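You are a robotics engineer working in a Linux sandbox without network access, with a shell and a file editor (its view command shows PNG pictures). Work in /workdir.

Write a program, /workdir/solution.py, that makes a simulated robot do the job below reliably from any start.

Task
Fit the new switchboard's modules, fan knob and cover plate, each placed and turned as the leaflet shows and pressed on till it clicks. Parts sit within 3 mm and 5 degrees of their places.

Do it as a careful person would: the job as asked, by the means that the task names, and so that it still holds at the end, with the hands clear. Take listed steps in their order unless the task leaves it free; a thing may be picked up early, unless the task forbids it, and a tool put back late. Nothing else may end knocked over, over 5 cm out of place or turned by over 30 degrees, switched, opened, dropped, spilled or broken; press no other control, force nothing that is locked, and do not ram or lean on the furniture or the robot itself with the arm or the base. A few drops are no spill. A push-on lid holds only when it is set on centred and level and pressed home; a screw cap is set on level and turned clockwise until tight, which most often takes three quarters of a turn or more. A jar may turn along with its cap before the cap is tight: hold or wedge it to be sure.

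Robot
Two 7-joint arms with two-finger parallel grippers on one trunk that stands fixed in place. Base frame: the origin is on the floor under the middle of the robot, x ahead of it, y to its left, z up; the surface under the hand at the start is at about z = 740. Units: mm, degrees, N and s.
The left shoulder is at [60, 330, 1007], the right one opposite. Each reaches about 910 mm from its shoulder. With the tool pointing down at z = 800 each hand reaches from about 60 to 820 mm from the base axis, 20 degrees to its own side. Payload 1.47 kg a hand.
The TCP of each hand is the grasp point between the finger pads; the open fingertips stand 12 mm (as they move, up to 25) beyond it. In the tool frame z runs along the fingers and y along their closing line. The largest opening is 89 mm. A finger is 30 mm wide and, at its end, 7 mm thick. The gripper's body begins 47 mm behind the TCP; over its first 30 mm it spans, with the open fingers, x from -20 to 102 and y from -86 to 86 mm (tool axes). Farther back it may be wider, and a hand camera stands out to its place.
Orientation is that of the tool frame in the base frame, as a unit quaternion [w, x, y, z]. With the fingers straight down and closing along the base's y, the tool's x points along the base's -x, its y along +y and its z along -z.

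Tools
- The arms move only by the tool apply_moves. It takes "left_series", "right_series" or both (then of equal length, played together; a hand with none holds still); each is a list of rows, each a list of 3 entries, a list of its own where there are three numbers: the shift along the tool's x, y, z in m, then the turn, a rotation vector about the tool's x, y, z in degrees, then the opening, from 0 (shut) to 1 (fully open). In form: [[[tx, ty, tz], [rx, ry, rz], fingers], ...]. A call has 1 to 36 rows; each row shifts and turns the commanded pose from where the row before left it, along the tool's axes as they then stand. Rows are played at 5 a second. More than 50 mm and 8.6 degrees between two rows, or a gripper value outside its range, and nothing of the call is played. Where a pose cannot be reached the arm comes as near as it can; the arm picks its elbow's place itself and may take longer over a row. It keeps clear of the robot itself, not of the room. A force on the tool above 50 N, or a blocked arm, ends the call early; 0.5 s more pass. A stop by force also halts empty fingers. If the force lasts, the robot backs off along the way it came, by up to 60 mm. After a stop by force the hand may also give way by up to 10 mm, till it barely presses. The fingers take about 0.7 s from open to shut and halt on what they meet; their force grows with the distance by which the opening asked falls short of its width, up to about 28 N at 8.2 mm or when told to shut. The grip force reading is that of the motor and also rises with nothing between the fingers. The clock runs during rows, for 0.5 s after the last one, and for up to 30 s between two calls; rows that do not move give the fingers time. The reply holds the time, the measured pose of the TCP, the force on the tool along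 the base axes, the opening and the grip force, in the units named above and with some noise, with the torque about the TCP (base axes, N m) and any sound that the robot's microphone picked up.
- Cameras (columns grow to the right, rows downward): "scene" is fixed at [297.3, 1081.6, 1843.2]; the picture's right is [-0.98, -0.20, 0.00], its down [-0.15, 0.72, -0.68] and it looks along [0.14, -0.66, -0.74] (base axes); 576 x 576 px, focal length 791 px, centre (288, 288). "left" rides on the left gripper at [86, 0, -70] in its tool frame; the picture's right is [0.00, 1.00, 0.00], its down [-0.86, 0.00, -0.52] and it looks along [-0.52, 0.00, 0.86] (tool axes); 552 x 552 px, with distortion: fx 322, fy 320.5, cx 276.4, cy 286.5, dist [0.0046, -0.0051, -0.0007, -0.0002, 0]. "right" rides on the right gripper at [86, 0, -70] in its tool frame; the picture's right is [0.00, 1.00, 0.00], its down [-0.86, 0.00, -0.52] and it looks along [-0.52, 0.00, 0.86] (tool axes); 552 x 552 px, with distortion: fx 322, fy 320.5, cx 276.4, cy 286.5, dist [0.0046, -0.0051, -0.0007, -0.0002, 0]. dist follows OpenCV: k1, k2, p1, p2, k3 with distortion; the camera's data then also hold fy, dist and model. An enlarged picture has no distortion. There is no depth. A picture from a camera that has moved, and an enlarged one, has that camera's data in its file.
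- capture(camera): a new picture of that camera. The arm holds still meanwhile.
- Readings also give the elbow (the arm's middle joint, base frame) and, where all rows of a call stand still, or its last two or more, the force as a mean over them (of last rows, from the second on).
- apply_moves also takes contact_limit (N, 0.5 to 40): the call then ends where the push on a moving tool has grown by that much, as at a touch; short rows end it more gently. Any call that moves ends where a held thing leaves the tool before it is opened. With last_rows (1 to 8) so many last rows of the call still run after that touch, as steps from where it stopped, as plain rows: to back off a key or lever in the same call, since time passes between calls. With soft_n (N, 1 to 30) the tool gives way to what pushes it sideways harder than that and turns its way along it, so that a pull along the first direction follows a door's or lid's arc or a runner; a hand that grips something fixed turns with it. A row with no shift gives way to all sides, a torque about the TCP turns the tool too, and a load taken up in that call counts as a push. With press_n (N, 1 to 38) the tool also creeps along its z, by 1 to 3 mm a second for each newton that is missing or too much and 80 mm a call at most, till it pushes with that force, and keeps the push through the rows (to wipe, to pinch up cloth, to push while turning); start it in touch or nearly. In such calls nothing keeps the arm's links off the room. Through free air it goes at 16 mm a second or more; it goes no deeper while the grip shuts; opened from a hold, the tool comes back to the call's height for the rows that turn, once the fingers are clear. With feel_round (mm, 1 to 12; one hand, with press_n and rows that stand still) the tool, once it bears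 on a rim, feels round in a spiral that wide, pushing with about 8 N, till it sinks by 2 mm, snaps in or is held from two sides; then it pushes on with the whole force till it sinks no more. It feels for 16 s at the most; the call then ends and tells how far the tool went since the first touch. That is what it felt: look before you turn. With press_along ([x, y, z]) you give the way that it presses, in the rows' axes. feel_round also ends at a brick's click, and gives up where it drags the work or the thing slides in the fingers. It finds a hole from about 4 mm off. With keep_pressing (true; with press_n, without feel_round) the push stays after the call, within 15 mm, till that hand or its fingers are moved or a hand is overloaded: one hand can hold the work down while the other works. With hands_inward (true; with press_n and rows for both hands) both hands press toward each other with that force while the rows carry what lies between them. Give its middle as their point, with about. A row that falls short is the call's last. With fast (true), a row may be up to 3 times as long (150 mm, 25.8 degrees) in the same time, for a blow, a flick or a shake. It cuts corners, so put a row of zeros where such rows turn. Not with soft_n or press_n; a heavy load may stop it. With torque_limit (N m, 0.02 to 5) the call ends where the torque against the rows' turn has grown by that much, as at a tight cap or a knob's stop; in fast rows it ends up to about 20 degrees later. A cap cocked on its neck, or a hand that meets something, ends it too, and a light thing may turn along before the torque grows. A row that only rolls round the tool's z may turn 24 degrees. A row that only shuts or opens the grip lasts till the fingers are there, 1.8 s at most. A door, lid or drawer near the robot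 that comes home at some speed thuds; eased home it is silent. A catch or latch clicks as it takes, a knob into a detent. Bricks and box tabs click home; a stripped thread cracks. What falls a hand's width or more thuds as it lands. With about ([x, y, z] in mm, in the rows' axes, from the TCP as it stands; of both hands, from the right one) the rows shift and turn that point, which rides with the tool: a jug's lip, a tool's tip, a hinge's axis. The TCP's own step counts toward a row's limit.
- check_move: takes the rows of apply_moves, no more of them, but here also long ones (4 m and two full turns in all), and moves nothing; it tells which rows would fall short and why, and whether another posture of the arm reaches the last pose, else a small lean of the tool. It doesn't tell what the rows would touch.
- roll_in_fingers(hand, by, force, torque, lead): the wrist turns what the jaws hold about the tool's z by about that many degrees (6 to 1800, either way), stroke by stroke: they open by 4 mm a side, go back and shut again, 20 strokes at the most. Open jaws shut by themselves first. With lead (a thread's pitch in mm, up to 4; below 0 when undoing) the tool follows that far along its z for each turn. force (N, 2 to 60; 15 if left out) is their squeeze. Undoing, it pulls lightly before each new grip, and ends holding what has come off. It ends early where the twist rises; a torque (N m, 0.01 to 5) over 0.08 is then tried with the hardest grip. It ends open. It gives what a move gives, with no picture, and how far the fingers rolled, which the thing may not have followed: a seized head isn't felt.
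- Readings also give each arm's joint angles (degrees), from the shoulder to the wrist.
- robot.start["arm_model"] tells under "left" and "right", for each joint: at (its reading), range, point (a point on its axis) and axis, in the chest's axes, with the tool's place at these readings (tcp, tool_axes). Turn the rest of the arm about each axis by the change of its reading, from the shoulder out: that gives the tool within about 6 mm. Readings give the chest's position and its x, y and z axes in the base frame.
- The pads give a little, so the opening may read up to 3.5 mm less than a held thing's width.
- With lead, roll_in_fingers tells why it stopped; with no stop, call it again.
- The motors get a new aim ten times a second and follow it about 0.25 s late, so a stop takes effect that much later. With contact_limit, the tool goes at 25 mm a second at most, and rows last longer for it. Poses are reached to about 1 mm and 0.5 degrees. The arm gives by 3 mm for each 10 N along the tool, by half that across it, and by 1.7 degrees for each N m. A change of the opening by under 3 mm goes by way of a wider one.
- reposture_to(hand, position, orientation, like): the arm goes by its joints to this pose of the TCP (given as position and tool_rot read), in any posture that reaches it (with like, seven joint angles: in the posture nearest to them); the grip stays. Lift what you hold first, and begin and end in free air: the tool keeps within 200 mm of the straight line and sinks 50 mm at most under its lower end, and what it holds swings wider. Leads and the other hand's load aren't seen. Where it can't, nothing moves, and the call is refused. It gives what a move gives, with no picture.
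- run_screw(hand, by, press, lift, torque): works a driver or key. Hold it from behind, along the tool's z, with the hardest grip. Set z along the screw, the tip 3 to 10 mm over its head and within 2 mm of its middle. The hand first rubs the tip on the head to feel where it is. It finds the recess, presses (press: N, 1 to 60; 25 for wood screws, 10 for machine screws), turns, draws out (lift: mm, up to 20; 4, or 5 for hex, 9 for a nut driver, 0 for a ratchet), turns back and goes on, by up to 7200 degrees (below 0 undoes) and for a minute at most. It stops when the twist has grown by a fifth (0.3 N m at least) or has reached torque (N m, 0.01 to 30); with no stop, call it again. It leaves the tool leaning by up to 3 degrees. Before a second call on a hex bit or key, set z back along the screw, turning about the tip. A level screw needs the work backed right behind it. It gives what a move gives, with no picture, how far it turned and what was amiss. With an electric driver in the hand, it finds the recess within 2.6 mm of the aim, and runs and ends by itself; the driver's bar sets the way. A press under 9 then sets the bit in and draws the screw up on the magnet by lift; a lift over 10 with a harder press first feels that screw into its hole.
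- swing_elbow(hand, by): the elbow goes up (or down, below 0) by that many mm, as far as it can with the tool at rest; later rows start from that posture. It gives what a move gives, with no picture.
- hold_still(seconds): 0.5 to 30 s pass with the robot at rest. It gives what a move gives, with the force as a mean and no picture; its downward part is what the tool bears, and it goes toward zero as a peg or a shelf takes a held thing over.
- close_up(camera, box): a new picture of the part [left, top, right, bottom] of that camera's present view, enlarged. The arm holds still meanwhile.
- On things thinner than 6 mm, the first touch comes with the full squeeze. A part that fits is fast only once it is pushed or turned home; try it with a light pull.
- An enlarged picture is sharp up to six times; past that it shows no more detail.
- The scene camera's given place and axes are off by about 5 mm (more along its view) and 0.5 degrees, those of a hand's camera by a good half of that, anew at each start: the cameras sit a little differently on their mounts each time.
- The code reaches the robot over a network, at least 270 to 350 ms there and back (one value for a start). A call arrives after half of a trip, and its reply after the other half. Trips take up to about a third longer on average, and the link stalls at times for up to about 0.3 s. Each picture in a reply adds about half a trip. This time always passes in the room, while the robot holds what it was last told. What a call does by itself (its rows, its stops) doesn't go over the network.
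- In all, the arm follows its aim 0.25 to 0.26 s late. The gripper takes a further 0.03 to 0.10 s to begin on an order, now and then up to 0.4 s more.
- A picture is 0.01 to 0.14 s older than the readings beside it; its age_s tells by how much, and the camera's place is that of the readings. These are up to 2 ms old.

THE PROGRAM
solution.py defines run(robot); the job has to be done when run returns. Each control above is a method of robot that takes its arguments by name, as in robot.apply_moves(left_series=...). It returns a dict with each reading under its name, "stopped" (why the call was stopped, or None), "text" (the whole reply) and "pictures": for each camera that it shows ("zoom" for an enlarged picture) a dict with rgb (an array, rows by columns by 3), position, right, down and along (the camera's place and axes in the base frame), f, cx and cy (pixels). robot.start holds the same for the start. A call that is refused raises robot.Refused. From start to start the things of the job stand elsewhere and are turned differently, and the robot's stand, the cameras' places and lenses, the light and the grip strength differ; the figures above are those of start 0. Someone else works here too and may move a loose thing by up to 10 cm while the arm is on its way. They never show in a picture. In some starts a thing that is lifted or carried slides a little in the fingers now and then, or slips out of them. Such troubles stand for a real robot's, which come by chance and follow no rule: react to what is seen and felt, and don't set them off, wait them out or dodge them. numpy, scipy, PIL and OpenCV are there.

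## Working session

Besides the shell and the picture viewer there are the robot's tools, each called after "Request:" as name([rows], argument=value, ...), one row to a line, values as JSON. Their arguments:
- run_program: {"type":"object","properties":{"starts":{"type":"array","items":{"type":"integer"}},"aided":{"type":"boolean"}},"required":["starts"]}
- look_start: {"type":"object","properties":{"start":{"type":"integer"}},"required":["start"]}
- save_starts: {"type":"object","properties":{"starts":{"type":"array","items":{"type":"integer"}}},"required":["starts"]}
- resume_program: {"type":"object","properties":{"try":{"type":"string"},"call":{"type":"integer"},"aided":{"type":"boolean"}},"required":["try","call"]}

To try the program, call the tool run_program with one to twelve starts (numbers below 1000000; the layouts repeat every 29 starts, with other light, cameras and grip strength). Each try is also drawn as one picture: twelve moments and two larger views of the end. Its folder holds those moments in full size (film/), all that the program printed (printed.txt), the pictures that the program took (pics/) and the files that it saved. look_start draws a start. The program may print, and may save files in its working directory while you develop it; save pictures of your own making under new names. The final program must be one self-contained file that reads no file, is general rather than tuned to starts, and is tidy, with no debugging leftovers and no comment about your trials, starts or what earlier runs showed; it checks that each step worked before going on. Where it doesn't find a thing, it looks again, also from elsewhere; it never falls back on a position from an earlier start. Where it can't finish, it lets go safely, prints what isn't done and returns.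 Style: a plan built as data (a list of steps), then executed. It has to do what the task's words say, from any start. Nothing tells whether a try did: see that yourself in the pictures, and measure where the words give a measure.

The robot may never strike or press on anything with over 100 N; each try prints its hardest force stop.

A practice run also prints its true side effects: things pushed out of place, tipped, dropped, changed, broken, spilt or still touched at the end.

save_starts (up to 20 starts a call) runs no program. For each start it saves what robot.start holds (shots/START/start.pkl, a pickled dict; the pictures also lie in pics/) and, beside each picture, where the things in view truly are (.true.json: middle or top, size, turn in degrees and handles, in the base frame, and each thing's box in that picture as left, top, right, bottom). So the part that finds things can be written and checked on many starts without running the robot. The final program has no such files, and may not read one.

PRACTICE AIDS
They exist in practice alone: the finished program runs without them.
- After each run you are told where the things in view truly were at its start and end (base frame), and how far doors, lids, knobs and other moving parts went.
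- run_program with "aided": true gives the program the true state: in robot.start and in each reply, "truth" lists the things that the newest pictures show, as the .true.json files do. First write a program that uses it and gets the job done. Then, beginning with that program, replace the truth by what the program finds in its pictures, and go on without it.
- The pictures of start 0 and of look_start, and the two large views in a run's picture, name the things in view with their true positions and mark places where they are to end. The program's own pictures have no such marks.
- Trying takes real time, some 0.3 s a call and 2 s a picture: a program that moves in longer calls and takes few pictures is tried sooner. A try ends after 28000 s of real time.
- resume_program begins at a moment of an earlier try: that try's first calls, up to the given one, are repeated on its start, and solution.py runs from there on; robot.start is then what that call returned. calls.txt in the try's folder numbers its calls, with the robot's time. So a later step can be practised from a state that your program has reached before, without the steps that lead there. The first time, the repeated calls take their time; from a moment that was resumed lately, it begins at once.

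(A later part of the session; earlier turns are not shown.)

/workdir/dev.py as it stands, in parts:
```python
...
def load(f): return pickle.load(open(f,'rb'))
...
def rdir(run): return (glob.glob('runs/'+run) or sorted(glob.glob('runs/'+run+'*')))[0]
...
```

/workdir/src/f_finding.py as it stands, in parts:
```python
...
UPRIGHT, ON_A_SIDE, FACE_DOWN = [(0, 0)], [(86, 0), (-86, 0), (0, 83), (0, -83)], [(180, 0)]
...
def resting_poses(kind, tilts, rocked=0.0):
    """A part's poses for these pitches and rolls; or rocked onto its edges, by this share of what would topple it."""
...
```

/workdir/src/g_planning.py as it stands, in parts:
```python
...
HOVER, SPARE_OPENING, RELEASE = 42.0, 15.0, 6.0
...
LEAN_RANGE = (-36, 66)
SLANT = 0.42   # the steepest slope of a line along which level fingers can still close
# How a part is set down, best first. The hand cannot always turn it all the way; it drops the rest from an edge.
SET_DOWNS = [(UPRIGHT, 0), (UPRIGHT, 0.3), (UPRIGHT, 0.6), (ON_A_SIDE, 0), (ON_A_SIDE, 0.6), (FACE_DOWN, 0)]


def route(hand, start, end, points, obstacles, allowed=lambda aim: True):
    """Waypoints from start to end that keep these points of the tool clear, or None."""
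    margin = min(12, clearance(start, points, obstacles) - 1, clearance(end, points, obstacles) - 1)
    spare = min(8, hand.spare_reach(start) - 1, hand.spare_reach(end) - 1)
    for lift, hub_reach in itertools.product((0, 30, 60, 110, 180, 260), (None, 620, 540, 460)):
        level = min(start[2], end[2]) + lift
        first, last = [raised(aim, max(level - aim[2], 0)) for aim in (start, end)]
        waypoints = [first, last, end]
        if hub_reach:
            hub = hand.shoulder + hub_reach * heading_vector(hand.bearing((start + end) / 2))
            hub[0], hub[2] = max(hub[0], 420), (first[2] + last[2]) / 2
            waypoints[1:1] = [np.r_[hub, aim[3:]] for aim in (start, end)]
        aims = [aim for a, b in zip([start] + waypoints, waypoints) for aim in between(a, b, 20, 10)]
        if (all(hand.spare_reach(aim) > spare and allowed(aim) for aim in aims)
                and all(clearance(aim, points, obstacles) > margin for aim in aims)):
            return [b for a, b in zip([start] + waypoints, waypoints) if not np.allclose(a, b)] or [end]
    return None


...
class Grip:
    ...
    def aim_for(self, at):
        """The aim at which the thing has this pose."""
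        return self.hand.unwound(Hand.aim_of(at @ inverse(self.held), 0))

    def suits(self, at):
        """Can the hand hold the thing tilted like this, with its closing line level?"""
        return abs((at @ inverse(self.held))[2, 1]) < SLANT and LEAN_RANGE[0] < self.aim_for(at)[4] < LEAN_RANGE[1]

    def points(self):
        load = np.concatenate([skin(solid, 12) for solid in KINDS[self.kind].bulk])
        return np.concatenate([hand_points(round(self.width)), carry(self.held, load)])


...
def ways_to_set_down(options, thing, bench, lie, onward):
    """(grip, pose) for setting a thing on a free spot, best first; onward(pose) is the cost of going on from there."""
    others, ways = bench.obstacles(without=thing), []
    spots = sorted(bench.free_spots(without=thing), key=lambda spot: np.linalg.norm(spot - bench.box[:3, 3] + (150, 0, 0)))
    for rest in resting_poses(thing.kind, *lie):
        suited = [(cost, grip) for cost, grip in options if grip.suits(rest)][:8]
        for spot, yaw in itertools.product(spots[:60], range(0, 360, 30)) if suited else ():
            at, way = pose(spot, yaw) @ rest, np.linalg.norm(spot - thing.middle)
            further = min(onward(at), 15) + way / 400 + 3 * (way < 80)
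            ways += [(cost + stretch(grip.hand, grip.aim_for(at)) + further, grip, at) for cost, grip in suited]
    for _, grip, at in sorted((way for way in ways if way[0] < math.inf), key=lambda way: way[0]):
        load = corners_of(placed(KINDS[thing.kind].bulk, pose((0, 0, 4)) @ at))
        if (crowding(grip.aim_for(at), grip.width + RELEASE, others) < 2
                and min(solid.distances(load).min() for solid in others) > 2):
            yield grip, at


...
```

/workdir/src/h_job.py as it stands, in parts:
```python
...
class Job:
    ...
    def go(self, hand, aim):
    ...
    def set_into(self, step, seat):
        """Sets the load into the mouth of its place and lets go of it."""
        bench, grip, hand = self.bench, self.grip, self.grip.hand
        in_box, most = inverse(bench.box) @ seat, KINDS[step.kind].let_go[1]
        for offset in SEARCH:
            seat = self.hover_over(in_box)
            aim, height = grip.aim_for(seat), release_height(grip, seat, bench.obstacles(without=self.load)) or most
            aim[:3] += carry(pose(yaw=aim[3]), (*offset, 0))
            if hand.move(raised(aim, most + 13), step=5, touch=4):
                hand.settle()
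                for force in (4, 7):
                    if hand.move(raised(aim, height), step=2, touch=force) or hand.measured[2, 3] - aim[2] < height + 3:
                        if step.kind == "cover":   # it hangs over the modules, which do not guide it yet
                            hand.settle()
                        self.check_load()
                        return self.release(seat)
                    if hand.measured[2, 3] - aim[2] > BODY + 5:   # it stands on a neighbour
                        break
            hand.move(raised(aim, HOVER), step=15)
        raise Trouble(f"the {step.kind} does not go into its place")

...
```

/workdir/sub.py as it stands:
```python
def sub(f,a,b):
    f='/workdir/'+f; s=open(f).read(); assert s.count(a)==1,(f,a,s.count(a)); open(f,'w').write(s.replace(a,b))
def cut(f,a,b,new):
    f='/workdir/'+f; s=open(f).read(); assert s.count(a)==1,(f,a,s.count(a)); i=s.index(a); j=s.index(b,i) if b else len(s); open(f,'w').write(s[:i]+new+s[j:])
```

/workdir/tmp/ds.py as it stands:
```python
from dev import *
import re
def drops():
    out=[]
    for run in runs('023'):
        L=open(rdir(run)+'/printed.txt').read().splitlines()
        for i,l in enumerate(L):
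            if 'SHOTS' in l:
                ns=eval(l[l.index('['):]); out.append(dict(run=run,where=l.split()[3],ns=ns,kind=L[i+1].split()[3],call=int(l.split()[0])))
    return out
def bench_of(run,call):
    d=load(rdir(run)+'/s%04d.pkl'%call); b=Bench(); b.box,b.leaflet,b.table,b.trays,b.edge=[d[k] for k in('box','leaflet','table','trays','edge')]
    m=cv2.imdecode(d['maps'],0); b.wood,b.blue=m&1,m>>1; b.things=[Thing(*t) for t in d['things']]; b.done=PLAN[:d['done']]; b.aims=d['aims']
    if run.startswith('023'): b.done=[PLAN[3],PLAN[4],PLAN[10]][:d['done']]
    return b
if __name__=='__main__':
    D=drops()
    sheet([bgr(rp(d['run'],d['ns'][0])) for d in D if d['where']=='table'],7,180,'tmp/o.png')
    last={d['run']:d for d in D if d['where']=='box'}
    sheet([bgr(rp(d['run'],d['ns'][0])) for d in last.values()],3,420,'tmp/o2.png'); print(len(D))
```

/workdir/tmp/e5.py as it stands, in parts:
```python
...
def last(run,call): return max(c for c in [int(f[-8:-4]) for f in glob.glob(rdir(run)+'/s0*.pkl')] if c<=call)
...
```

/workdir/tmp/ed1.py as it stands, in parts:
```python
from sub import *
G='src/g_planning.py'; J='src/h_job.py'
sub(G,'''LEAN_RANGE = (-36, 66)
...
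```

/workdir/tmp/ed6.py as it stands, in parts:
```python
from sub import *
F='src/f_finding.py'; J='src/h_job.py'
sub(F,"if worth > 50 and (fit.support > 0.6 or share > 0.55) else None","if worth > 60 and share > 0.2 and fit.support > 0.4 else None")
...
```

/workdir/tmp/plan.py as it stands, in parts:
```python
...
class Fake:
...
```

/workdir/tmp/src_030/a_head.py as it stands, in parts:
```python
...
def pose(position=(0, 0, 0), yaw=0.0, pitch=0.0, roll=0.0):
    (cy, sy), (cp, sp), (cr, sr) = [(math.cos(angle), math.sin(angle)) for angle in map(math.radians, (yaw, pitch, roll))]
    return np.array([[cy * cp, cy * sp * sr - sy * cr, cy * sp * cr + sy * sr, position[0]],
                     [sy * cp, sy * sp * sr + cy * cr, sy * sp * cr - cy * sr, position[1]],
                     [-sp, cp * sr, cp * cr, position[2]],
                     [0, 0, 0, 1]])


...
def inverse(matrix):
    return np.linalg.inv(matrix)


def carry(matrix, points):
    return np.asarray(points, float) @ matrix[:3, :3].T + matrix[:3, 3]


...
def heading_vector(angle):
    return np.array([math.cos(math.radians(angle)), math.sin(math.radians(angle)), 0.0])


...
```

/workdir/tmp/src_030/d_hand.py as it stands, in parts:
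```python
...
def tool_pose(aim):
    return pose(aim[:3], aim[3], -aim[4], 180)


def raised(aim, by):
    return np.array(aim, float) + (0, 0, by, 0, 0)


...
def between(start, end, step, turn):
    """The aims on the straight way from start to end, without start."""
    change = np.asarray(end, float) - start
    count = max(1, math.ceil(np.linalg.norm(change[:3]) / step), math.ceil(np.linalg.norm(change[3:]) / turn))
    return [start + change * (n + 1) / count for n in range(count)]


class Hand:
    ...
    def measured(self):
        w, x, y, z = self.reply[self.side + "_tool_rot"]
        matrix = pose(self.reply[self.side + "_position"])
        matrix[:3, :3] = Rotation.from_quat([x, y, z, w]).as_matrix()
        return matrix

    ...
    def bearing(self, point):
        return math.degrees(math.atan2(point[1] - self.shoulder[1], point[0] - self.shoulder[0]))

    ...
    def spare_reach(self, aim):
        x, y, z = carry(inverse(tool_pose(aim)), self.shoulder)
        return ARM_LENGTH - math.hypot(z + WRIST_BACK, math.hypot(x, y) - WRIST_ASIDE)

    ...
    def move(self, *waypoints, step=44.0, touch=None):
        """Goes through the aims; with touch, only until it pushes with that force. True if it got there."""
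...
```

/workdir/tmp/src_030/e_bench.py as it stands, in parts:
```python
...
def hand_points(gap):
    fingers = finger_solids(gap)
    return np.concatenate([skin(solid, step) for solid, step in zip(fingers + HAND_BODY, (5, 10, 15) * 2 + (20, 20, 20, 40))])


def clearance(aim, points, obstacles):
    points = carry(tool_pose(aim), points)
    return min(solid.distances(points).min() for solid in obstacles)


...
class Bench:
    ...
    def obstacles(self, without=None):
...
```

```bash
cd /workdir && cat > tmp/ed.py <<'EOF'
from sub import *
cut('src/g_planning.py','    def suits(self, at):','    def points(self):','''    def suits(self, rest):
        """Can the hand set the thing on the level like this, with its closing line level and its fingers clear?"""
        aim = self.aim_for(rest)
        return (abs((rest @ inverse(self.held))[2, 1]) < SLANT and LEAN_RANGE[0] < aim[4] < LEAN_RANGE[1]
                and carry(tool_pose(aim), hand_points(round(self.width + RELEASE)))[:, 2].min() > 2)

''')
sub('src/g_planning.py','''# How a part is set down, best first. The hand cannot always turn it all the way; it drops the rest from an edge.
SET_DOWNS = [(UPRIGHT, 0), (UPRIGHT, 0.3), (UPRIGHT, 0.6), (ON_A_SIDE, 0), (ON_A_SIDE, 0.6), (FACE_DOWN, 0)]
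''','''# How a part is set down, best first: how it is to lie, how far it is still rocked onto an edge, and how high it is let go.
SET_DOWNS = [(UPRIGHT, 0, 0), (UPRIGHT, 0.3, 0), (UPRIGHT, 0.6, 2), (ON_A_SIDE, 0, 0), (ON_A_SIDE, 0.6, 3), (FACE_DOWN, 0, 0)]
''')
sub('src/g_planning.py','''    for rest in resting_poses(thing.kind, *lie):
''','''    tilts, rocked, height = lie
    for rest in (pose((0, 0, height)) @ rest for rest in resting_poses(thing.kind, tilts, rocked)):
''')
EOF
./py tmp/ed.py; export OMP_NUM_THREADS=1; (timeout 500 ./py tmp/p4.py 1 30 knob > tmp/p4a.txt 2>&1 & timeout 500 ./py tmp/p4.py 3 30 knob > tmp/p4b.txt 2>&1; wait); cat tmp/p4a.txt tmp/p4b.txt
```

```text
OK   027_start240 knob (180, 0) [772. 332.]  | l w26 L45>-29 t105 | l w26 L45>-22 t18 | l w26 L0>0 t0 10s
OK   027_start239 knob (0, -83) [ 716. -172.]  | r w26 L62>-2 t18 | l w26 L0>0 t0 9s
OK   030_start300 knob (-86, 0) [ 548. -172.]  | r w26 L0>49 t36 | l w26 L0>0 t0 6s
OK   030_start300 knob (0, -83) [464. 248.]  | l w26 L0>46 t36 | l w26 L0>0 t0 6s
OK   027_start232 knob (180, 0) [716. 276.]  | l w26 L45>-29 t105 | l w26 L57>-10 t18 | l w26 L0>0 t0 14s
OK   027_start246 knob (180, 0) [ 576. -228.]  | r w26 L44>-29 t105 | r w26 L57>-10 t18 | l w26 L0>0 t0 22s
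OK   027_start232 knob (86, 0) [ 548. -228.]  | r w26 L62>-5 t18 | l w26 L0>0 t0 11s
OK   027_start232 knob (0, -83) [744. 360.]  | l w26 L62>-2 t18 | l w26 L0>0 t0 11s
OK   030_start303 knob (180, 0) [ 688. -312.]  | r w26 L44>-29 t105 | r w26 L0>49 t36 | r w26 L12>12 t0 21s
OK   030_start305 knob (0, -83) [492. 136.]  | l w26 L62>-2 t18 | l w26 L12>12 t0 13s
OK   027_start246 knob (180, 0) [ 604. -172.]  | r w26 L45>-29 t105 | l w26 L57>-10 t18 | l w26 L0>0 t0 24s
OK   027_start249 knob (86, 0) [464.  80.]  | r w26 L57>-10 t18 | l w26 L12>12 t0 11s
OK   030_start313 knob (180, 0) [ 604. -144.]  | l w26 L45>-29 t105 | r w26 L62>-5 t18 | l w26 L0>0 t0 32s
OK   027_start249 knob (86, 0) [464. 276.]  | l w26 L62>-5 t18 | l w26 L11>11 t0 12s
OK   030_start311 knob (0, -83) [520.  52.]  | l w26 L44>-19 t18 | r w26 L12>12 t0 7s
OK   030_start336 knob (-86, 0) [492.  -4.]  | r w26 L62>-5 t18 | l w26 L11>11 t0 11s
OK   030_start309 knob (180, 0) [520.  80.]  | l w26 L45>-29 t105 | l w26 L62>-5 t18 | r w26 L12>12 t0 28s
OK   027_start235 knob (0, -83) [464.  24.]  | r w26 L45>-19 t18 | l w26 L0>0 t0 8s
OK   030_start300 knob (0, -83) [492. 276.]  | l w26 L62>-2 t18 | l w26 L0>0 t0 11s
OK   030_start313 knob (180, 0) [408. 388.]  | l w26 L45>-29 t105 | l w26 L62>-5 t18 | l w26 L0>0 t0 33s
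OK   027_start251 knob (86, 0) [464. 108.]  | r w26 L62>-5 t18 | r w26 L11>11 t0 13s
OK   027_start239 knob (-86, 0) [ 772. -172.]  | r w26 L57>-10 t18 | l w26 L0>0 t0 11s
OK   027_start251 knob (0, -83) [ 688. -312.]  | r w26 L62>-2 t18 | r w26 L12>12 t0 13s
OK   027_start249 knob (180, 0) [520. 332.]  | l w26 L45>-29 t105 | l w26 L62>-5 t18 | l w26 L11>11 t0 27s
OK   030_start316 knob (180, 0) [520. -32.]  | r w26 L45>-29 t105 | l w26 L62>-5 t18 | l w26 L0>0 t0 29s
OK   027_start242 knob (180, 0) [ 632. -144.]  | r w26 L45>-29 t105 | l w26 L62>-5 t18 | l w26 L0>0 t0 28s
OK   027_start244 knob (180, 0) [744. 304.]  | l w26 L45>-29 t105 | l w26 L0>49 t36 | r w26 L0>0 t0 18s
OK   027_start246 knob (0, -83) [464. 192.]  | l w26 L62>-2 t18 | l w26 L0>0 t0 15s
OK   030_start316 knob (0, 83) [436.  24.]  | r w26 L61>-2 t18 | l w26 L0>0 t0 15s
OK   027_start246 knob (180, 0) [464. 220.]  | r w26 L44>-29 t105 | r w26 L44>-22 t18 | l w26 L0>0 t0 18s
OK   030_start321 knob (0, -83) [492. 136.]  | r w26 L57>-7 t18 | l w26 L11>11 t0 8s
OK   030_start321 knob (86, 0) [464. 276.]  | l w26 L62>-5 t18 | l w26 L12>12 t0 6s
OK   030_start313 knob (-86, 0) [520. -60.]  | l w26 L62>-5 t18 | l w26 L0>0 t0 12s
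OK   030_start309 knob (180, 0) [464. 192.]  | l w26 L45>-29 t105 | l w26 L52>-15 t18 | r w26 L12>12 t0 19s
OK   030_start326 knob (-86, 0) [ 632. -200.]  | r w26 L-24>25 t36 | l w26 L0>0 t0 7s
OK   030_start311 knob (0, -83) [520. 192.]  | l w26 L62>-2 t18 | r w26 L12>12 t0 12s
OK   027_start238 knob (-86, 0) [ 688. -200.]  | r w26 L57>-10 t18 | l w26 L0>0 t0 6s
OK   027_start232 knob (0, 83) [380. 304.]  | l w26 L62>-2 t18 | l w26 L0>0 t0 13s
OK   030_start300 knob (180, 0) [436. 108.]  | l w26 L44>-29 t105 | l w26 L52>-15 t18 | l w26 L0>0 t0 27s
OK   030_start316 knob (0, -83) [ 548. -284.]  | r w26 L44>-19 t18 | r w26 L0>0 t0 8s
OK   027_start239 knob (86, 0) [ 772. -228.]  | r w26 L62>-5 t18 | l w26 L0>0 t0 11s
OK   027_start248 knob (180, 0) [436. 248.]  | l w26 L45>-29 t105 | r w26 L29>-19 t36 | l w26 L0>0 t0 22s
OK   027_start249 knob (0, -83) [464. 136.]  | l w26 L44>-19 t18 | l w26 L11>11 t0 12s
OK   030_start316 knob (0, 83) [464.  52.]  | l w26 L62>-2 t18 | l w26 L0>0 t0 15s
OK   030_start316 knob (-86, 0) [464. -60.]  | l w26 L62>-5 t18 | l w26 L0>0 t0 13s
OK   027_start232 knob (0, 83) [716. 332.]  | l w26 L61>-2 t18 | l w26 L0>0 t0 14s
OK   027_start242 knob (180, 0) [ 632. -116.]  | r w26 L44>-29 t105 | l w26 L62>-5 t18 | l w26 L0>0 t0 29s
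OK   030_start316 knob (180, 0) [ 660. -312.]  | r w26 L45>-29 t105 | l w26 L62>-5 t18 | l w26 L0>0 t0 31s
OK   027_start244 knob (180, 0) [744. 248.]  | l w26 L45>-29 t105 | r w26 L62>-5 t18 | r w26 L0>0 t0 26s
OK   027_start248 knob (0, 83) [ 548. -116.]  | r w26 L57>-7 t18 | l w26 L0>0 t0 12s
OK   030_start326 knob (0, -83) [ 688. -228.]  | r w26 L62>-2 t18 | l w26 L0>0 t0 13s
OK   027_start238 knob (0, -83) [436. -60.]  | l w26 L62>-2 t18 | l w26 L0>0 t0 12s
OK   030_start303 knob (0, -83) [772. 304.]  | l w26 L62>-2 t18 | r w26 L12>12 t0 12s
OK   030_start321 knob (180, 0) [464. 220.]  | l w26 L45>-29 t105 | r w26 L62>-5 t18 | l w26 L12>12 t0 32s
OK   030_start316 knob (0, 83) [492.  52.]  | r w26 L61>-2 t18 | l w26 L0>0 t0 15s
OK   027_start248 knob (180, 0) [604. -88.]  | r w26 L45>-29 t105 | r w26 L62>-5 t18 | l w26 L0>0 t0 27s
OK   027_start249 knob (86, 0) [ 632. -228.]  | r w26 L-24>25 t36 | r w26 L12>12 t0 6s
OK   030_start313 knob (86, 0) [520. -60.]  | r w26 L44>-22 t18 | l w26 L0>0 t0 6s
OK   027_start249 knob (180, 0) [ 744. -172.]  | r w26 L45>-29 t105 | l w26 L57>-10 t18 | l w26 L11>11 t0 17s
```

```bash
cd /workdir && cat tmp/x7.py; for s in 303 326 321; do echo == $s; grep -n -B6 -A16 "LOOK FOR" runs/030_start$s/printed.txt | cut -c1-250 | head -48; done
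```

```text
# induced drops
import random
_D=dict(job=None,arm=False,rnd=None,seen=None,n=0)
_bo=Job.bring_over
def bring_over(j,aim):
    if _D['rnd'] is None: _D['rnd']=random.Random(int(j.bench.box[0,3]*1000))
    _D['job']=j
    if j.grip is not _D['seen']:
        _D['seen']=j.grip; _D['arm']=_D['rnd'].random()<PDROP(j) and _D['n']<4
    try: return _bo(j,aim)
    finally: _D['arm']=False
Job.bring_over=bring_over
PDROP=lambda j:0 if j.grip.kind=='cover' else 0.25
_pl=Hand.play
def play(h,rows,**o):
    j=_D['job']
    if _D['arm'] and j.grip and j.grip.hand is h and len(rows)>3 and not o:
        _D['arm']=False; _D['n']+=1; k=_D['rnd'].randrange(1,len(rows)); z=[[0,0,0],[0,0,0]]
        wide=(j.grip.width+7)/FULL_OPENING
        rows=rows[:k]+[r[:2]+[wide] for r in rows[k:k+2]]+[z+[wide]]*2+[z+[0]]*5
        _pl(h,rows); h.reply['stopped']='induced drop'; h.look()
        T=min((t for t in _S['truth'] if j.grip.kind in t['name']),key=lambda t:np.linalg.norm(t['centre'][:2]-h.measured[:2,3]),default=None)
        _log('DROP',j.grip.kind,'from',h.measured[:3,3].round(),T and (T['centre'],T['yaw'],T['tilt']),'on box' if T and j.bench.on_box(T['centre']) else '')
    else: _pl(h,rows,**o)
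Hand.play=play
== 303
141-222  483.4 STEP 4 regulator
142-225  488.0  plan regulator [ 688.4 -209.8  743.8] y-81.6 t0.0 right w44 pick [ 687. -210.  788.    8.   12.] place [727. -29. 818.   2.  12.] seat d4 [ -7. -39. -15. 145.  -5.  59. -18.]
143-228  491.6   identify p45 [ 688. -210.  744.] regulator [ 687.5 -209.6  744. ] y-81.5 t0.0 regulator w662 sh0.94 sup0.97  | err [-0.5  0.4 -0. ] y0.5 tilt0
144-229  497.7    move r ok to [ 685.8 -209.9  788.6    8.5   12. ] off [-0.8 -0.6  0.4 -0.2  0.1] F [-0.2  0.1 -0.9] gap 59.6  
145-230  499.4    grip 0 gap 44.2 
146-233  504.1    move r stop to [726.2 -29.3 860.5   2.2  12. ] off [-54.8 -74.4 -10.6   0.3  -0.1] F [-0.4  0.4  0.1] gap 0.0  ['stopped in row 9 (right hand): the held thing left the tool; the commanded pose is now the measured one', [22.9, 34.3, 
147:234  505.3   LOOK FOR regulator [ 671.4 -103.7  874.9]
148-238  507.5   identify p47 [ 650. -187.  744.] None [ 650.2 -186.2  744.4] y-97.1 t0.0 regulator w322 sh0.89 sup0.54  | err [ 0.2 -2.2 -2.6] y-0.1 tilt11
149-239  507.5   identify p48 [535. -33. 740.] power [527.1 -28.  739.9] y19.7 t0.0 power w416 sh0.21 sup0.91  | err [-0.9 -0.  -0.1] y-0.3 tilt0
150-240  507.5   identify p49 [ 659. -172.  744.] None [ 650.2 -186.1  744.4] y-97.1 t0.0 regulator w310 sh0.89 sup0.54  | err [ 0.2 -2.1 -2.6] y-0.1 tilt11
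151-241  507.5   identify p50 [ 639. -171.  744.] None [ 650.2 -186.2  744.4] y-97.1 t0.0 regulator w317 sh0.89 sup0.54  | err [ 0.2 -2.2 -2.6] y-0.1 tilt11
152-250  536.9   examine [51, 52, 53] regulator [ 650.  -180.2  748.3] y-97.0 t11.4 regulator w666 sh0.93 sup0.95  | err [-0.1 -0.1  0.9] y-0.0 tilt11
153-Trying again: the regulator slipped from the fingers.
154-253  553.2  plan regulator [ 650.  -180.2  748.3] y-97.0 t11.4 right w44 pick [ 650. -185.  788.   83.   -0.] place [ 716. -225.  784.   90.  -11.] RELAY d8 [-24. -38.  -2. 146.   6.  58. -28.]
155-256  563.9    move r ok to [ 649.9 -185.1  788.3   83.2   -0. ] off [-0.9 -0.6 -0.4 -0.1  0.1] F [-0.5  0.2  0.6] gap 60.2  
156-257  565.6    grip 0 gap 44.2 
157-261  572.2    move r ok to [ 715.7 -225.5  800.    90.2  -11.4] off [ 1.  -0.4 -0.2 -0.1 -0.2] F [ 1.1  0.4 -0.5] gap 44.2  
158-262  574.9    move r stop to [ 715.7 -225.5  782.    90.2  -11.4] off [-0.1 -0.2  3.  -0.1 -0.2] F [-0.4  0.7  0.3] gap 44.2  
159-263  576.2    grip 51 gap 50.1 
160-265  577.9  plan regulator [ 716.  -228.   743.7] y-90.0 t0.0 right w44 pick [ 714. -228.  788.    0.   12.] place [727. -29. 818.   2.  12.] seat d4 [  8.  51.   7.  67. -18.  66. -69.]
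161-268  583.4   identify p54 [ 716. -228.  744.] regulator [ 715.2 -228.4  743.6] y-90.0 t0.0 regulator w611 sh0.92 sup0.91  | err [-0.8  0.6 -0.4] y0.0 tilt0
162-269  589.6    move r ok to [ 713.5 -228.4  788.2    0.    12. ] off [-0.6  0.3  0.   0.2 -0.1] F [-0.4 -0.1 -0.6] gap 59.7  
163-270  591.4    grip 0 gap 44.8 
== 326
212-297  636.6    unwound right [ -7. -39. -15. 145.  -6.  59. -18.]
213-298  636.6  plan charger [ 542.  -128.2  740.3] y-33.9 t0.0 left w44 pick [ 542. -128.  781.  -34.   -0.] place [644. 113. 815.   3.   0.] seat d8 [ -7. -38. -15. 145.  -5.  58. -18.]
214-301  641.2   identify p57 [ 542. -128.  741.] charger [ 541.6 -127.9  740.4] y146.1 t0.0 charger w470 sh0.79 sup1.00  | err [-0.4  0.1  0.4] y-179.9 tilt0
215-302  647.1    move l ok to [ 541.6 -127.9  780.9  -33.9    0. ] off [ 0.7  0.1 -0.7 -0.   0.3] F [ 0.5 -0.1  0.8] gap 59.0  
216-303  649.0    grip 0 gap 44.3 
217-305  651.4    move l stop to [ 541.6 -127.9  862.9  -33.9    0. ] off [ -0.2   0.5 -37.5   0.1   0.5] F [-0.2  0.7  1.3] gap 0.1  ['stopped in row 1 (left hand): the held thing left the tool; the commanded pose is now the measured one', [32.7, 48
218:305  651.4   LOOK FOR charger [ 541.6 -127.9  847.9]
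219-311  659.0   identify p59 [ 544. -130.  741.] charger [ 544.1 -128.5  740.6] y146.0 t0.0 charger w388 sh0.82 sup1.00  | err [0.1 0.5 0.6] y-180.0 tilt0
220-Trying again: the charger slipped from the fingers.
221-314  666.2  plan charger [ 544.1 -128.5  740.6] y146.0 t0.0 left w21 pick [ 544. -128.  787. -124.   -0.] place [644. 113. 821. -87.  -0.] seat d4 [ -8. -39. -14. 145.  -5.  60. -19.]
222-317  672.6   identify p60 [ 544. -128.  741.] charger [ 543.6 -128.4  740.5] y-34.0 t0.0 charger w450 sh0.85 sup1.00  | err [-0.4  0.6  0.5] y-0.0 tilt0
223-318  679.2    move l ok to [ 543.6 -128.4  786.6 -124.     0. ] off [-1.4 -1.7 -2.   0.2 -0.1] F [ 0.2 -0.3  0.1] gap 36.7  
224-319  680.4    grip 0 gap 22.1 
225-323  688.3   box p61 [679.1  79.9 795.1] y-176.8 t0.3 sup0.93  | err [ 0.2 -0.2  1.1] y0.2 tilt0
226-323  688.3   inhand  | err [ 0.4 -0.4  0.9] y-179.9 tilt0
227-324  694.9    move l ok to [643.6 110.  846.5 -86.8  -0. ] off [ 0.4 -0.7 -0.4 -0.2  0.2] F [0.2 0.  0. ] gap 22.1  
228-324  694.9    settled [ 0.4 -0.7 -0.4]
229-325  697.1    move l ok to [643.6 110.  833.5 -86.8  -0. ] off [-0.   0.2 -0.2 -0.1  0.1] F [ 1.6  0.2 -0.8] gap 22.1  
230-326  698.2    grip 28 gap 28.0 
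231-327  699.4   press charger
232-330  702.5    grip 0 gap 0.0 
233-331  706.4    move l stop to [643.5 112.5 819.4 -86.8   0. ] off [ 0.8 -0.8 13.   0.   0.2] F [-0.7  0.   0.3] gap 0.0  
234-332  709.0    SOUND heard: snap
== 321
232-336  707.0    grip 0 gap 0.0 
233-337  709.8    move r stop to [654.6 109.5 823.3   1.3  15. ] off [ 0.5 -0.1 24.6  0.1  0.2] F [-0.9 -0.4  1.2] gap 0.0  
234-338  712.0    move r stop to [654.6 109.5 818.3   1.3  15. ] off [ 0.3 -0.1 29.3  0.2 -0.3] F [-0.7  0.2  1.7] gap 0.0  
235-339  714.6    move r stop to [654.6 109.5 815.3   1.3  15. ] off [ 0.1  0.1 32.2 -0.2  0.2] F [-1.4 -0.4  2.6] gap 0.0  
236-340  717.6    move r stop to [654.6 109.5 812.3   1.3  15. ] off [ 1.   0.2 35.5 -0.1  0.1] F [-1.1 -1.7  2.3] gap 0.0  
237-341  719.0    pressed indicator above 15.5 {}
238:341  719.0   LOOK FOR indicator [647.4 109.3 798.6]
239-346  727.6   box p61 [683.1  53.9 796. ] y-88.8 t0.1 sup0.95  | err [-0.9 -0.1  2. ] y0.2 tilt0
240-358  749.8   in mouth [63, 64, 65] None None
241-358  749.8   examine [63, 64, 65] indicator [654.4 109.3 786.5] y92.5 t27.9 indicator w260 sh0.69 sup0.76  | err [-1.1  0.1 -0.3] y-0.5 tilt28
242-Trying again: the indicator did not click home.
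243-361  784.6  plan indicator [654.4 109.3 786.5] y92.5 t27.9 left w21 pick [643. 109. 833.   2.   0.] place [520.  97. 786. -90. -28.] RELAY d1 [ 13. -45. -31. 145. -21.  62.  -6.]
244-364  795.6    move l ok to [642.7 108.9 832.8   2.5   0. ] off [-0.2 -1.2  1.6  0.1  0.2] F [ 0.4 -0.7 -0.4] gap 37.2  
245-365  797.2    grip 0 gap 22.1 
246-366  799.0    SOUND heard: pop
247-369  808.7    move l ok to [520.   95.9 803.6 -90.1 -27.9] off [-2.2 -0.7  1.7 -0.1  0.1] F [-0.5 -0.4 -0.5] gap 22.1  
248-370  811.4    move l ok to [520.   95.9 785.6 -90.1 -27.9] off [ 0.4 -0.   1.9 -0.1  0.1] F [-0.7  0.9  2.1] gap 22.1  
249-371  812.6    grip 28 gap 28.0 
250-373  814.5  plan indicator [520.  108.  739.6] y0.0 t0.0 left w44 pick [520. 108. 780.   0.  -0.] place [647. 109. 816. -89.  -0.] seat d8 [ 43.  32.  -8. 100. -20.  66. -44.]
251-376  820.0   identify p66 [520. 108. 740.] indicator [520.1 107.9 739.6] y-1.0 t0.0 indicator w385 sh0.60 sup0.95  | err [-0.9 -0.1 -0.4] y0.0 tilt0
252-377  826.9    move l ok to [520.1 107.9 780.1  -1.   -0. ] off [ 1.6 -0.7 -0.9 -0.2 -0.1] F [ 0.2 -0.2  0.4] gap 60.3  
253-378  828.7    grip 0 gap 44.4 
254-382  835.4   box p67 [683.1  53.6 793.8] y-88.7 t0.2 sup0.95  | err [-1.  -0.3 -0.2] y0.3 tilt0
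```

```bash
cd /workdir && sed -n 196,236p runs/030_start321/printed.txt | cut -c1-250; echo; grep -n -B22 -A3 "does not go into" runs/030_start321/printed.txt | cut -c1-250 | head -70
```

```text
286  603.6    move r stop to [647.9  82.6 821.   91.3  15. ] off [-0.2  0.2  9.9 -0.1 -0. ] F [-0.3 -0.1  0.6] gap 0.1 heard: snap 
287  605.0    pressed socket above 0.9 {'snap': 1}
287  605.0 STEP 6 indicator
288  605.0  plan indicator [ 599.7 -337.6  743.5] y64.7 t0.0 right w44 pick [ 599. -338.  784.   65.   12.] place [647. 108. 814.  91.  12.] seat d8 [  6.  62.  54.  57. -36.  68. -45.]
291  609.7   identify p54 [ 600. -338.  744.] indicator [ 599.7 -338.1  743.9] y64.6 t0.0 indicator w410 sh0.68 sup0.98  | err [-0.3 -0.1 -0.1] y-0.4 tilt0
292  615.9    move r ok to [ 599.3 -338.9  784.5   64.6   12. ] off [ 0.3 -0.4 -1.   0.1 -0.2] F [ 0.  -1.  -0.5] gap 59.2  
293  617.6    grip 0 gap 44.6 
294  618.9 BOXSHIFT [36. 71.  0.]
295  618.9    cannot right [720.   74.6 855.1  89.9  12. ] short: row 2, 3 (row 2: the arm is stretched; short by 35.0 mm and 2.0 degrees; no clear posture reaches the last pose from here; it does with the tool turned by [21.0, -21.0, -4.0] degrees a
Trying again: the indicator cannot be brought to its place.
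298  623.2    move r ok to [ 599.1 -339.4  799.2   64.6   12. ] off [-0.8  0.2  1.5  0.1  0. ] F [ 0.1 -0.1  1.1] gap 44.6  
299  626.2    move r stop to [ 599.1 -339.4  781.2   64.6   12. ] off [ 0.1 -0.4  2.2  0.1  0. ] F [-0.2  1.1 -0.1] gap 44.6  
300  627.5    grip 51 gap 50.4 
303  632.1    wound right [-154.   50.  141.  143.  -30.   66.    3.]
304  637.0    unwound right [ -7. -39. -16. 145.  -5.  59. -19.]
305  637.0  plan indicator [ 599.7 -338.1  743.9] y64.6 t0.0 right w21 pick [ 596. -336.  790.  -25.   24.] place [716.  76. 820.  -0.  24.] seat d4 [ -7. -39. -16. 145.  -5.  59. -19.]
308  640.8   identify p55 [ 600. -338.  744.] indicator [ 599.3 -337.9  743.4] y64.7 t0.0 indicator w337 sh0.90 sup0.94  | err [-0.7  0.1 -0.6] y-0.3 tilt0
309  646.8    move r ok to [ 595.5 -336.1  789.7  -25.3   24. ] off [ 0.5  1.1 -0.5 -0.3  0.2] F [-0.5  0.   0.7] gap 36.4  
310  648.2    grip 0 gap 21.8 
314  655.2   box p56 [762.4 -34.7 794.3] y-89.0 t0.1 sup0.21  | err [ 79.4 -88.7   0.3] y-0.0 tilt0
318  663.0   box p58 [683.5  53.8 793.7] y-88.7 t0.1 sup0.98  | err [ 0.5 -0.2 -0.3] y0.3 tilt0
318  663.0   inhand  | err [-0.8 -0.5 -0.8] y0.8 tilt4
321  676.8   box p59 [682.7  53.9 793.7] y-88.7 t0.1 sup0.96  | err [-0.2 -0.1 -0.3] y0.3 tilt0
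321  676.8   inhand  | err [-1.  -0.2 -0.7] y-0.1 tilt1
322  683.1    move r ok to [643.2 109.3 846.8   1.3  24. ] off [ 0.9 -0.4 -0.2  0.1  0.1] F [-0.4  0.1  0. ] gap 21.8  
322  683.1    settled [ 0.9 -0.4 -0.2]
323  685.1    move r stop to [643.2 109.3 833.8   1.3  24. ] off [ 0.2  0.5  4.4  0.2 -0.1] F [-0.1  0.5  1.5] gap 21.8  
324  687.0    move r stop to [643.2 109.3 833.8   1.3  24. ] off [ 0.   0.3  4.2 -0.3 -0.2] F [-1.6 -1.5  0.8] gap 21.8  
328  690.2   box p60 [683.2  53.9 793.6] y-88.7 t0.1 sup0.96  | err [ 0.2 -0.1 -0.4] y0.3 tilt0
328  690.2   inhand  | err [-0.2 -0.2  0.4] y0.5 tilt1
329  696.6    move r ok to [644.8 109.3 846.7   1.3  24. ] off [-0.   0.3 -1.1  0.1 -0.1] F [0.5 0.3 0.6] gap 21.8  
329  696.6    settled [-0.   0.3 -1.1]
330  699.0    move r stop to [644.8 109.3 833.7   1.3  24. ] off [0.5 0.4 5.9 0.2 0.1] F [-0.3 -0.3  0.5] gap 21.8  
331  700.5    move r ok to [644.8 109.3 833.7   1.3  24. ] off [ 0.6  0.3  5.6 -0.4  0.6] F [-1.   0.2  5.2] gap 21.8  
332  702.3    grip 28 gap 27.7 
333  703.7   press indicator
336  707.0    grip 0 gap 0.0 
337  709.8    move r stop to [654.6 109.5 823.3   1.3  15. ] off [ 0.5 -0.1 24.6  0.1  0.2] F [-0.9 -0.4  1.2] gap 0.0  
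338  712.0    move r stop to [654.6 109.5 818.3   1.3  15. ] off [ 0.3 -0.1 29.3  0.2 -0.3] F [-0.7  0.2  1.7] gap 0.0  
339  714.6    move r stop to [654.6 109.5 815.3   1.3  15. ] off [ 0.1  0.1 32.2 -0.2  0.2] F [-1.4 -0.4  2.6] gap 0.0  
340  717.6    move r stop to [654.6 109.5 812.3   1.3  15. ] off [ 1.   0.2 35.5 -0.1  0.1] F [-1.1 -1.7  2.3] gap 0.0  

65-116  261.1   inhand  | err [-0.3 -2.4  1.3] y-0.3 tilt5
66-117  265.1    move r ok to [717.   81.5 843.4  91.2  45. ] off [ 1.7  0.3  1.2  0.1 -0.1] F [-1.   0.   0.9] gap 44.4  
67-118  267.0    settled [-0.1 -0.5 -0.7]
68-119  268.9    move r stop to [717.   81.5 826.4  91.2  45. ] off [ 0.2 -0.5 10.9  0.  -0. ] F [-0.6 -0.3  0.2] gap 44.4  
69-120  271.0    move r stop to [717.   81.5 826.4  91.2  45. ] off [ 0.5 -0.5 10.7 -0.1  0.1] F [ 0.4 -0.8  1.6] gap 44.4  
70-124  273.8   box p37 [683.   53.4 793.6] y-88.8 t0.2 sup0.99  | err [ 0.1 -0.5 -0.4] y0.2 tilt0
71-124  273.8   inhand  | err [-0.1 -2.3  1. ] y0.3 tilt5
72-125  277.8    move r ok to [715.7  82.7 843.5  91.2  45. ] off [ 0.4  0.8  3.3 -0.2 -0.1] F [ 0.5 -2.   3. ] gap 44.4  
73-125  277.8    settled [0.4 0.8 3.3]
74-126  279.2    move r stop to [715.7  82.7 826.5  91.2  45. ] off [ 0.5  0.8 20.4 -0.  -0.4] F [ 0.6 -1.3  0.3] gap 44.4  
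75-130  282.0   box p38 [683.2  53.8 793.5] y-88.8 t0.2 sup0.99  | err [ 0.3 -0.2 -0.5] y0.2 tilt0
76-130  282.0   inhand  | err [ 0.2 -3.   0.8] y0.2 tilt5
77-131  286.4    move r stop to [718.3  83.  843.3  91.2  45. ] off [-0.4  0.1  3.3 -0.1  0.3] F [-0.5 -1.2  0.4] gap 44.4  
78-135  289.3   box p39 [683.1  53.6 793.6] y-88.8 t0.2 sup0.99  | err [ 0.1 -0.3 -0.4] y0.2 tilt0
79-135  289.3   inhand  | err [-0.2 -2.7  0.8] y0.2 tilt4
80-136  293.5    move r stop to [716.9  85.2 843.5  91.2  45. ] off [-0.4 -0.5  4.8  0.1 -0.3] F [-0.7  0.5  0.5] gap 44.4  
81-140  296.8   box p40 [683.   53.5 793.5] y-88.8 t0.2 sup0.99  | err [ 0.1 -0.4 -0.5] y0.2 tilt0
82-140  296.8   inhand  | err [-0.1 -2.3  0.8] y0.2 tilt5
83-141  300.9    move r ok to [716.9  80.4 843.4  91.2  45. ] off [-0.2  0.3 -0.3  0.1  0.3] F [-0.6 -0.1 -0.8] gap 44.4  
84-141  300.9    settled [-0.2  0.3 -0.3]
85-142  303.1    move r stop to [716.9  80.4 826.4  91.2  45. ] off [ 1.  -0.4 10.3  0.  -0.4] F [-0.8 -0.3 -0.2] gap 44.4  
86-143  305.0    move r stop to [716.9  80.4 826.4  91.2  45. ] off [ 0.6 -0.7  9.5  0.  -0.4] F [-1.  -0.8  0.6] gap 44.4  
87:Trying again: the rocker does not go into its place.
88-147  312.9    move r ok to [ 765.7 -261.3  802.9   24.4   45. ] off [ 0.3  2.9  0.2 -0.1  0. ] F [ 0.7  0.2 -0.3] gap 44.4  
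89-148  315.5    move r stop to [ 765.7 -261.3  784.9   24.4   45. ] off [0.8 1.2 3.6 0.1 0. ] F [0.8 0.8 0.4] gap 44.4  
90-149  316.8    grip 51 gap 50.5 
```

```bash
cd /workdir && grep -n -B14 -A3 "cannot be brought" runs/030_start305/printed.txt | cut -c1-330 | head -50;  grep -n -B12 -A3 "no way to press" runs/030_start316/printed.txt | cut -c1-330 | head -50
```

```text
75-120  261.9    grip 0 gap 0.0 
76-121  265.8    move l stop to [723.8  98.2 823.9 -88.3  15. ] off [ 2.   0.2 14.4 -0.1  0. ] F [-0.6 -0.3  0.9] gap 0.0  
77-122  268.5    SOUND heard: snap
78-122  268.5    move l stop to [723.8  98.2 818.9 -88.3  15. ] off [ 0.3  0.7 14.2 -0.   0.1] F [-0.5 -0.2  1.4] gap 0.0 heard: snap 
79-123  269.7    pressed rocker above 0.2 {'snap': 1}
80-123  269.7 STEP 2 rocker
81-125  274.3    wound left [-36. -37.   8. 145.  14.  60. -35.]
82-126  276.0    unwound left [ -7. -38. -16. 145.  -6.  59. -18.]
83-127  276.0  plan rocker [ 607.9 -434.9  739.3] y-58.1 t0.0 right w44 pick [ 610. -439.  782.  122.   45.] place [724.  78. 816.  92.  45.] seat d8 [ -8. -39. -15. 145.  -5.  58. -19.]
84-130  281.5   identify p37 [ 608. -435.  740.] rocker [ 607.9 -435.   739.4] y-58.2 t0.0 rocker w352 sh0.94 sup1.00  | err [-0.1  0.  -0.6] y-0.2 tilt0
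85-131  288.0    move r ok to [ 610.4 -438.9  781.7  121.8   45. ] off [ 0.5 -0.7  0.6  0.1 -0.2] F [-0.6 -0.2 -0.4] gap 60.2  
86-132  290.0    grip 0 gap 44.3 
87-133  291.0 BOXSHIFT [-80.  -6.   0.]
88-134  291.0    cannot right [716.  157.9 858.8  92.6  45. ] short: row 1 (row 1: the arm is stretched; short by 31.0 mm and 2.0 degrees; no clear posture reaches the last pose from here; it does with the tool turned by [22.0, -14.0, -15.0] degrees about the base axes)
89:Trying again: the rocker cannot be brought to its place.
90-137  294.9    move r ok to [ 610.8 -439.6  798.1  121.8   45. ] off [ 0.4  1.9 -0.6 -0.1  0. ] F [ 0.6  0.5 -0.2] gap 44.3  
91-138  297.8    move r stop to [ 610.8 -439.6  780.1  121.8   45. ] off [ 0.4 -0.5  1.9 -0.1  0. ] F [-0.1  0.9  0.1] gap 44.3  
92-139  299.0    grip 51 gap 50.3 
--
113-178  385.3   press rocker
114-181  389.5    grip 0 gap 0.0 
115-182  393.4    move l stop to [724.6  75.8 824.2 -88.3  15. ] off [-0.2 -0.7 14.  -0.1 -0. ] F [ 0.4 -0.4  0.6] gap 0.0  
116-183  396.1    SOUND heard: snap
117-183  396.1    move l stop to [724.6  75.8 819.2 -88.3  15. ] off [-0.   0.5 13.9  0.1  0.3] F [0.3 0.4 1.6] gap 0.0 heard: snap 
118-184  397.4    pressed rocker above -0.1 {'snap': 1}
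119-184  397.4 STEP 3 rocker
120-186  401.8    wound left [-44. -39.  14. 145.  19.  62. -39.]
121-187  403.6    unwound left [ -7. -40. -15. 146.  -5.  59. -18.]
122-188  403.6  plan rocker [ 607.9 -435.   739.4] y-58.2 t0.0 right w44 pick [ 610. -438.  781.  122.   35.] place [725.  57. 816.  92.  35.] seat d8 [ 10. -43. -28. 144. -17.  61.  -8.]
123-191  409.2   identify p44 [ 608. -435.  740.] rocker [ 608.2 -435.4  739.3] y-58.3 t0.0 rocker w363 sh0.93 sup0.87  | err [ 0.2  0.6 -0.7] y-0.3 tilt0
124-192  415.9    move r ok to [ 609.9 -438.1  781.   121.7   35. ] off [-1.6 -0.5  1.6  0.1  0. ] F [ 0.2 -0.2  0.7] gap 59.0  
125-193  417.6    grip 0 gap 44.7 
126-195  418.6    cannot right [725.2  57.8 859.8  91.7  35. ] short: row 1 (row 1: joint 1 at its end (1 is at the shoulder); short by 19.0 mm and 1.0 degrees; another posture of the arm reaches the last pose)
127:Trying again: the rocker cannot be brought to its place.
128-198  422.6    move r ok to [ 609.7 -437.7  798.6  121.7   35. ] off [ 0.8 -1.  -0.5  0.1  0. ] F [ 0.2 -1.4  0. ] gap 44.5  
129-199  425.3    move r stop to [ 609.7 -437.7  780.6  121.7   35. ] off [-1.   0.   2.6 -0.3 -0. ] F [0.2 0.7 1. ] gap 44.5  
130-200  426.6    grip 51 gap 50.7 
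252-357  805.5    move l ok to [664.7 -38.  833.2  91.9  -0.3] off [ 0.1  0.1 -0.   0.1 -0.1] F [ 0.4  0.6 -0.5] gap 23.2  
253-357  805.5    settled [ 0.1  0.1 -0. ]
254-358  807.0    grip 29 gap 29.1 
255-359  808.2   press cover
256-359  808.2    noroute left [664.7 -38.  863.2  91.9  -0.3] [671.7 -36.4 855.5  16.9  15. ]
257-359  808.2    noroute left [664.7 -38.  863.2  91.9  -0.3] [672.  -38.3 855.5   1.9  15. ]
258-359  808.2    noroute left [664.7 -38.  863.2  91.9  -0.3] [667.  -37.8 856.3  16.9  25. ]
259-359  808.2    noroute left [664.7 -38.  863.2  91.9  -0.3] [667.1 -38.4 856.3   1.9  25. ]
260-359  808.2    noroute left [664.7 -38.  863.2  91.9  -0.3] [670.9 -34.7 855.5  31.9  15. ]
261-359  808.2    noroute left [664.7 -38.  863.2  91.9  -0.3] [666.8 -37.3 856.3  31.9  25. ]
262-359  808.2    noroute left [664.7 -38.  863.2  91.9  -0.3] [667.1 -39.  856.3 -13.1  25. ]
263-359  808.2    noroute left [664.7 -38.  863.2  91.9  -0.3] [665.  -45.7 855.5 -88.1  15. ]
264:Trying again: there is no way to press the cover.
265-361  814.2   press cover
266-364  819.7    grip 0 gap 0.0 
267-365  824.1    SOUND heard: snap
```

```bash
cd /workdir && ls runs/030_start316/s0*.pkl | tail -3; sed -n 236,256p runs/030_start316/printed.txt | cut -c1-220; cat > tmp/t1.py <<'EOF'
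import sys; sys.path.insert(0,'tmp')
from ds import *
from plan import Fake
st=load('shots/0/start.pkl'); run='030_start316'
c=int(sorted(glob.glob(rdir(run)+'/s0*.pkl'))[-1][-8:-4])
job=Job(Fake(st)); b=job.bench=bench_of(run,c); h=job.hands['left']
print(b.box[:3,3],b.leaflet[:3,3],[(t.kind,t.middle) for t in b.things])
for t in b.things:
    if t.kind=='cover': t.pose=b.box
s=np.array([664.7,-38,863.2,91.9,-.3]); e=np.array([671.7,-36.4,855.5,16.9,15]); P=hand_points(29); O=b.obstacles()
print(h.spare_reach(s),h.spare_reach(e),clearance(s,P,O),clearance(e,P,O))
print(route(h,s,e,P,O))
for a in between(s,e,20,10): print(a,h.spare_reach(a),clearance(a,P,O))
EOF
./py tmp/t1.py
```

```text
runs/030_start316/s0290.pkl
runs/030_start316/s0312.pkl
runs/030_start316/s0345.pkl
320  716.5    grip 0 gap 23.3 
321  717.8 BOXSHIFT [-45.  -7.   0.]
324  725.3   box p64 [664.9 -38.3 794. ] y91.7 t0.1 sup0.91  | err [-0.2 -0.2  0. ] y-0.3 tilt0
336  748.7    move l ok to [572.  251.9 795.3  -7.4  12. ] off [-0.3  0.6  0.1 -0.1  0. ] F [ 0.3  0.2 -0.9] gap 23.3  
337  751.5    move l stop to [572.  251.9 777.3  -7.4  12. ] off [-0.2 -0.3  2.1  0.3 -0.1] F [ 0.7 -0.8  0.3] gap 23.3  
338  752.8    grip 29 gap 29.2 
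343  757.0   box p69 [664.9 -38.3 794.6] y91.9 t0.2 sup0.94  | err [-0.2 -0.4  0.6] y-0.1 tilt0
Trying again: the box is not where it was.
346  774.1  plan cover [573.5 251.8 751.1] y172.6 t0.4 left w23 pick [573. 252. 775.  -7.  -0.] place [665. -38. 819.  92.  -0.] seat d8 [ -2. -40. -20. 145.  -9.  59. -16.]
349  779.0   cover p70 [573.  251.4 750.9] y173.0 t0.5  | err [-1.   0.4 -0.1] y0.0 tilt1
350  783.8    move l ok to [572.9 251.4 775.   -7.    0.1] off [ 0.4  0.7  0.1  0.2 -0.2] F [0.2 0.2 0. ] gap 37.5  
351  785.1    grip 0 gap 23.2 
355  794.4   box p71 [664.8 -38.5 794.3] y91.9 t0.2 sup0.81  | err [-0.2 -0.6  0.3] y-0.1 tilt0
355  794.4   inhand  | err [-0.8 -1.  -0.2] y0.5 tilt0
356  803.2    move l ok to [664.7 -38.  846.2  91.9  -0.3] off [ 0.3 -0.9  1.3  0.1 -0.1] F [ 0.7 -0.7 -1. ] gap 23.2  
356  803.2    settled [ 0.3 -0.9  1.3]
357  805.5    move l ok to [664.7 -38.  833.2  91.9  -0.3] off [ 0.1  0.1 -0.   0.1 -0.1] F [ 0.4  0.6 -0.5] gap 23.2  
357  805.5    settled [ 0.1  0.1 -0. ]
358  807.0    grip 29 gap 29.1 
359  808.2   press cover
359  808.2    noroute left [664.7 -38.  863.2  91.9  -0.3] [671.7 -36.4 855.5  16.9  15. ]
[664.86 -38.34 794.62] [843.1  -21.85 740.  ] [('cover', array([573.47, 251.75, 758.1 ]))]
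9.423001907473349 47.47912627932419 19.84007201613565 19.801763014370977
None
[665.58 -37.8  862.24  82.53   1.61] 5.282368698853247 19.404398522825886
[666.45 -37.6  861.28  73.15   3.53] 3.7223431935352664 18.99592313998096
[667.33 -37.4  860.31  63.78   5.44] 4.912446906066862 19.223292597706177
[668.2  -37.2  859.35  54.4    7.35] 8.871679042017604 21.324126044463696
[669.08 -37.   858.39  45.03   9.26] 15.465512609026405 22.78411617282103
[669.95 -36.8  857.42  35.65  11.18] 24.4076634140298 22.223658551533504
[670.83 -36.6  856.46  26.28  13.09] 35.26682030568338 21.031347370374533
[671.7 -36.4 855.5  16.9  15. ] 47.47912627932419 19.801763014370977
```

```bash
cd /workdir && cat >> tmp/t1.py <<'EOF'
print(h.shoulder)
for hr in (620,540,460):
    hub=h.shoulder+hr*heading_vector(h.bearing((s+e)/2)); hub[2]=860
    W=[np.r_[hub,s[3:]],np.r_[hub,e[3:]],e]
    A=[a for x,y in zip([s]+W,W) for a in between(x,y,20,10)]
    print(hr,hub,min(h.spare_reach(a) for a in A),min(clearance(a,P,O) for a in A),min(A,key=lambda a:clearance(a,P,O)))
EOF
./py tmp/t1.py | tail -4
```

```text
[  60.1  329.9 1007. ]
620 [590.88   9.48 860.  ] 26.840394296623572 9.956244257211893 [655.54 -27.22 856.4   16.9   15.  ]
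540 [522.39  50.82 860.  ] 27.868690670935734 9.556244257211915 [655.11 -26.71 856.    16.9   15.  ]
460 [453.91  92.17 860.  ] 28.264079379891996 9.402398103365726 [654.95 -26.51 855.85  16.9   15.  ]
```

```bash
cd /workdir && cat > tmp/ed.py <<'EOF'
from sub import *
sub('src/h_job.py','''                    if hand.move(raised(aim, height), step=2, touch=force) or hand.measured[2, 3] - aim[2] < height + 3:
''','''                    hand.move(raised(aim, height), step=2, touch=force)
                    if hand.measured[2, 3] - aim[2] < height + 3:
''')
sub('src/g_planning.py','''    margin = min(12, clearance(start''','''    def lifted(aim, level):
        higher = (raised(aim, by) for by in np.linspace(max(level - aim[2], 0), 0, 5))
        return next(aim for aim in higher if hand.spare_reach(aim) > spare)

    margin = min(12, clearance(start''')
sub('src/g_planning.py','''        first, last = [raised(aim, max(level - aim[2], 0)) for aim in (start, end)]
        waypoints = [first, last, end]
''','''        waypoints = [lifted(start, level), lifted(end, level), end]
''')
sub('src/g_planning.py','max(hub[0], 420), (first[2] + last[2]) / 2','max(hub[0], 420), (max(start[2], level) + max(end[2], level)) / 2')
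EOF
./py tmp/ed.py; ./py tmp/t1.py | sed -n 3p; sed -e 's/^PDROP=.*/PDROP=lambda j:{"cover":0.55,"knob":0.0 if j.load.astray else 0.75}.get(j.grip.kind,0.06)/' -e "s/_D\['n'\]<4/_D['n']<4/" tmp/x7.py > tmp/x9.py; grep PDROP tmp/x9.py; python3 build.py --dev tmp/x9.py
```

```text
[array([664.7 , -38.  , 868.78,  91.9 ,  -0.3 ]), array([590.88,   9.48, 885.5 ,  91.9 ,  -0.3 ]), array([590.88,   9.48, 885.5 ,  16.9 ,  15.  ]), array([671.7, -36.4, 885.5,  16.9,  15. ]), array([671.7, -36.4, 855.5,  16.9,  15. ])]
        _D['seen']=j.grip; _D['arm']=_D['rnd'].random()<PDROP(j) and _D['n']<4
PDROP=lambda j:{"cover":0.55,"knob":0.0 if j.load.astray else 0.75}.get(j.grip.kind,0.06)
1864 lines
```

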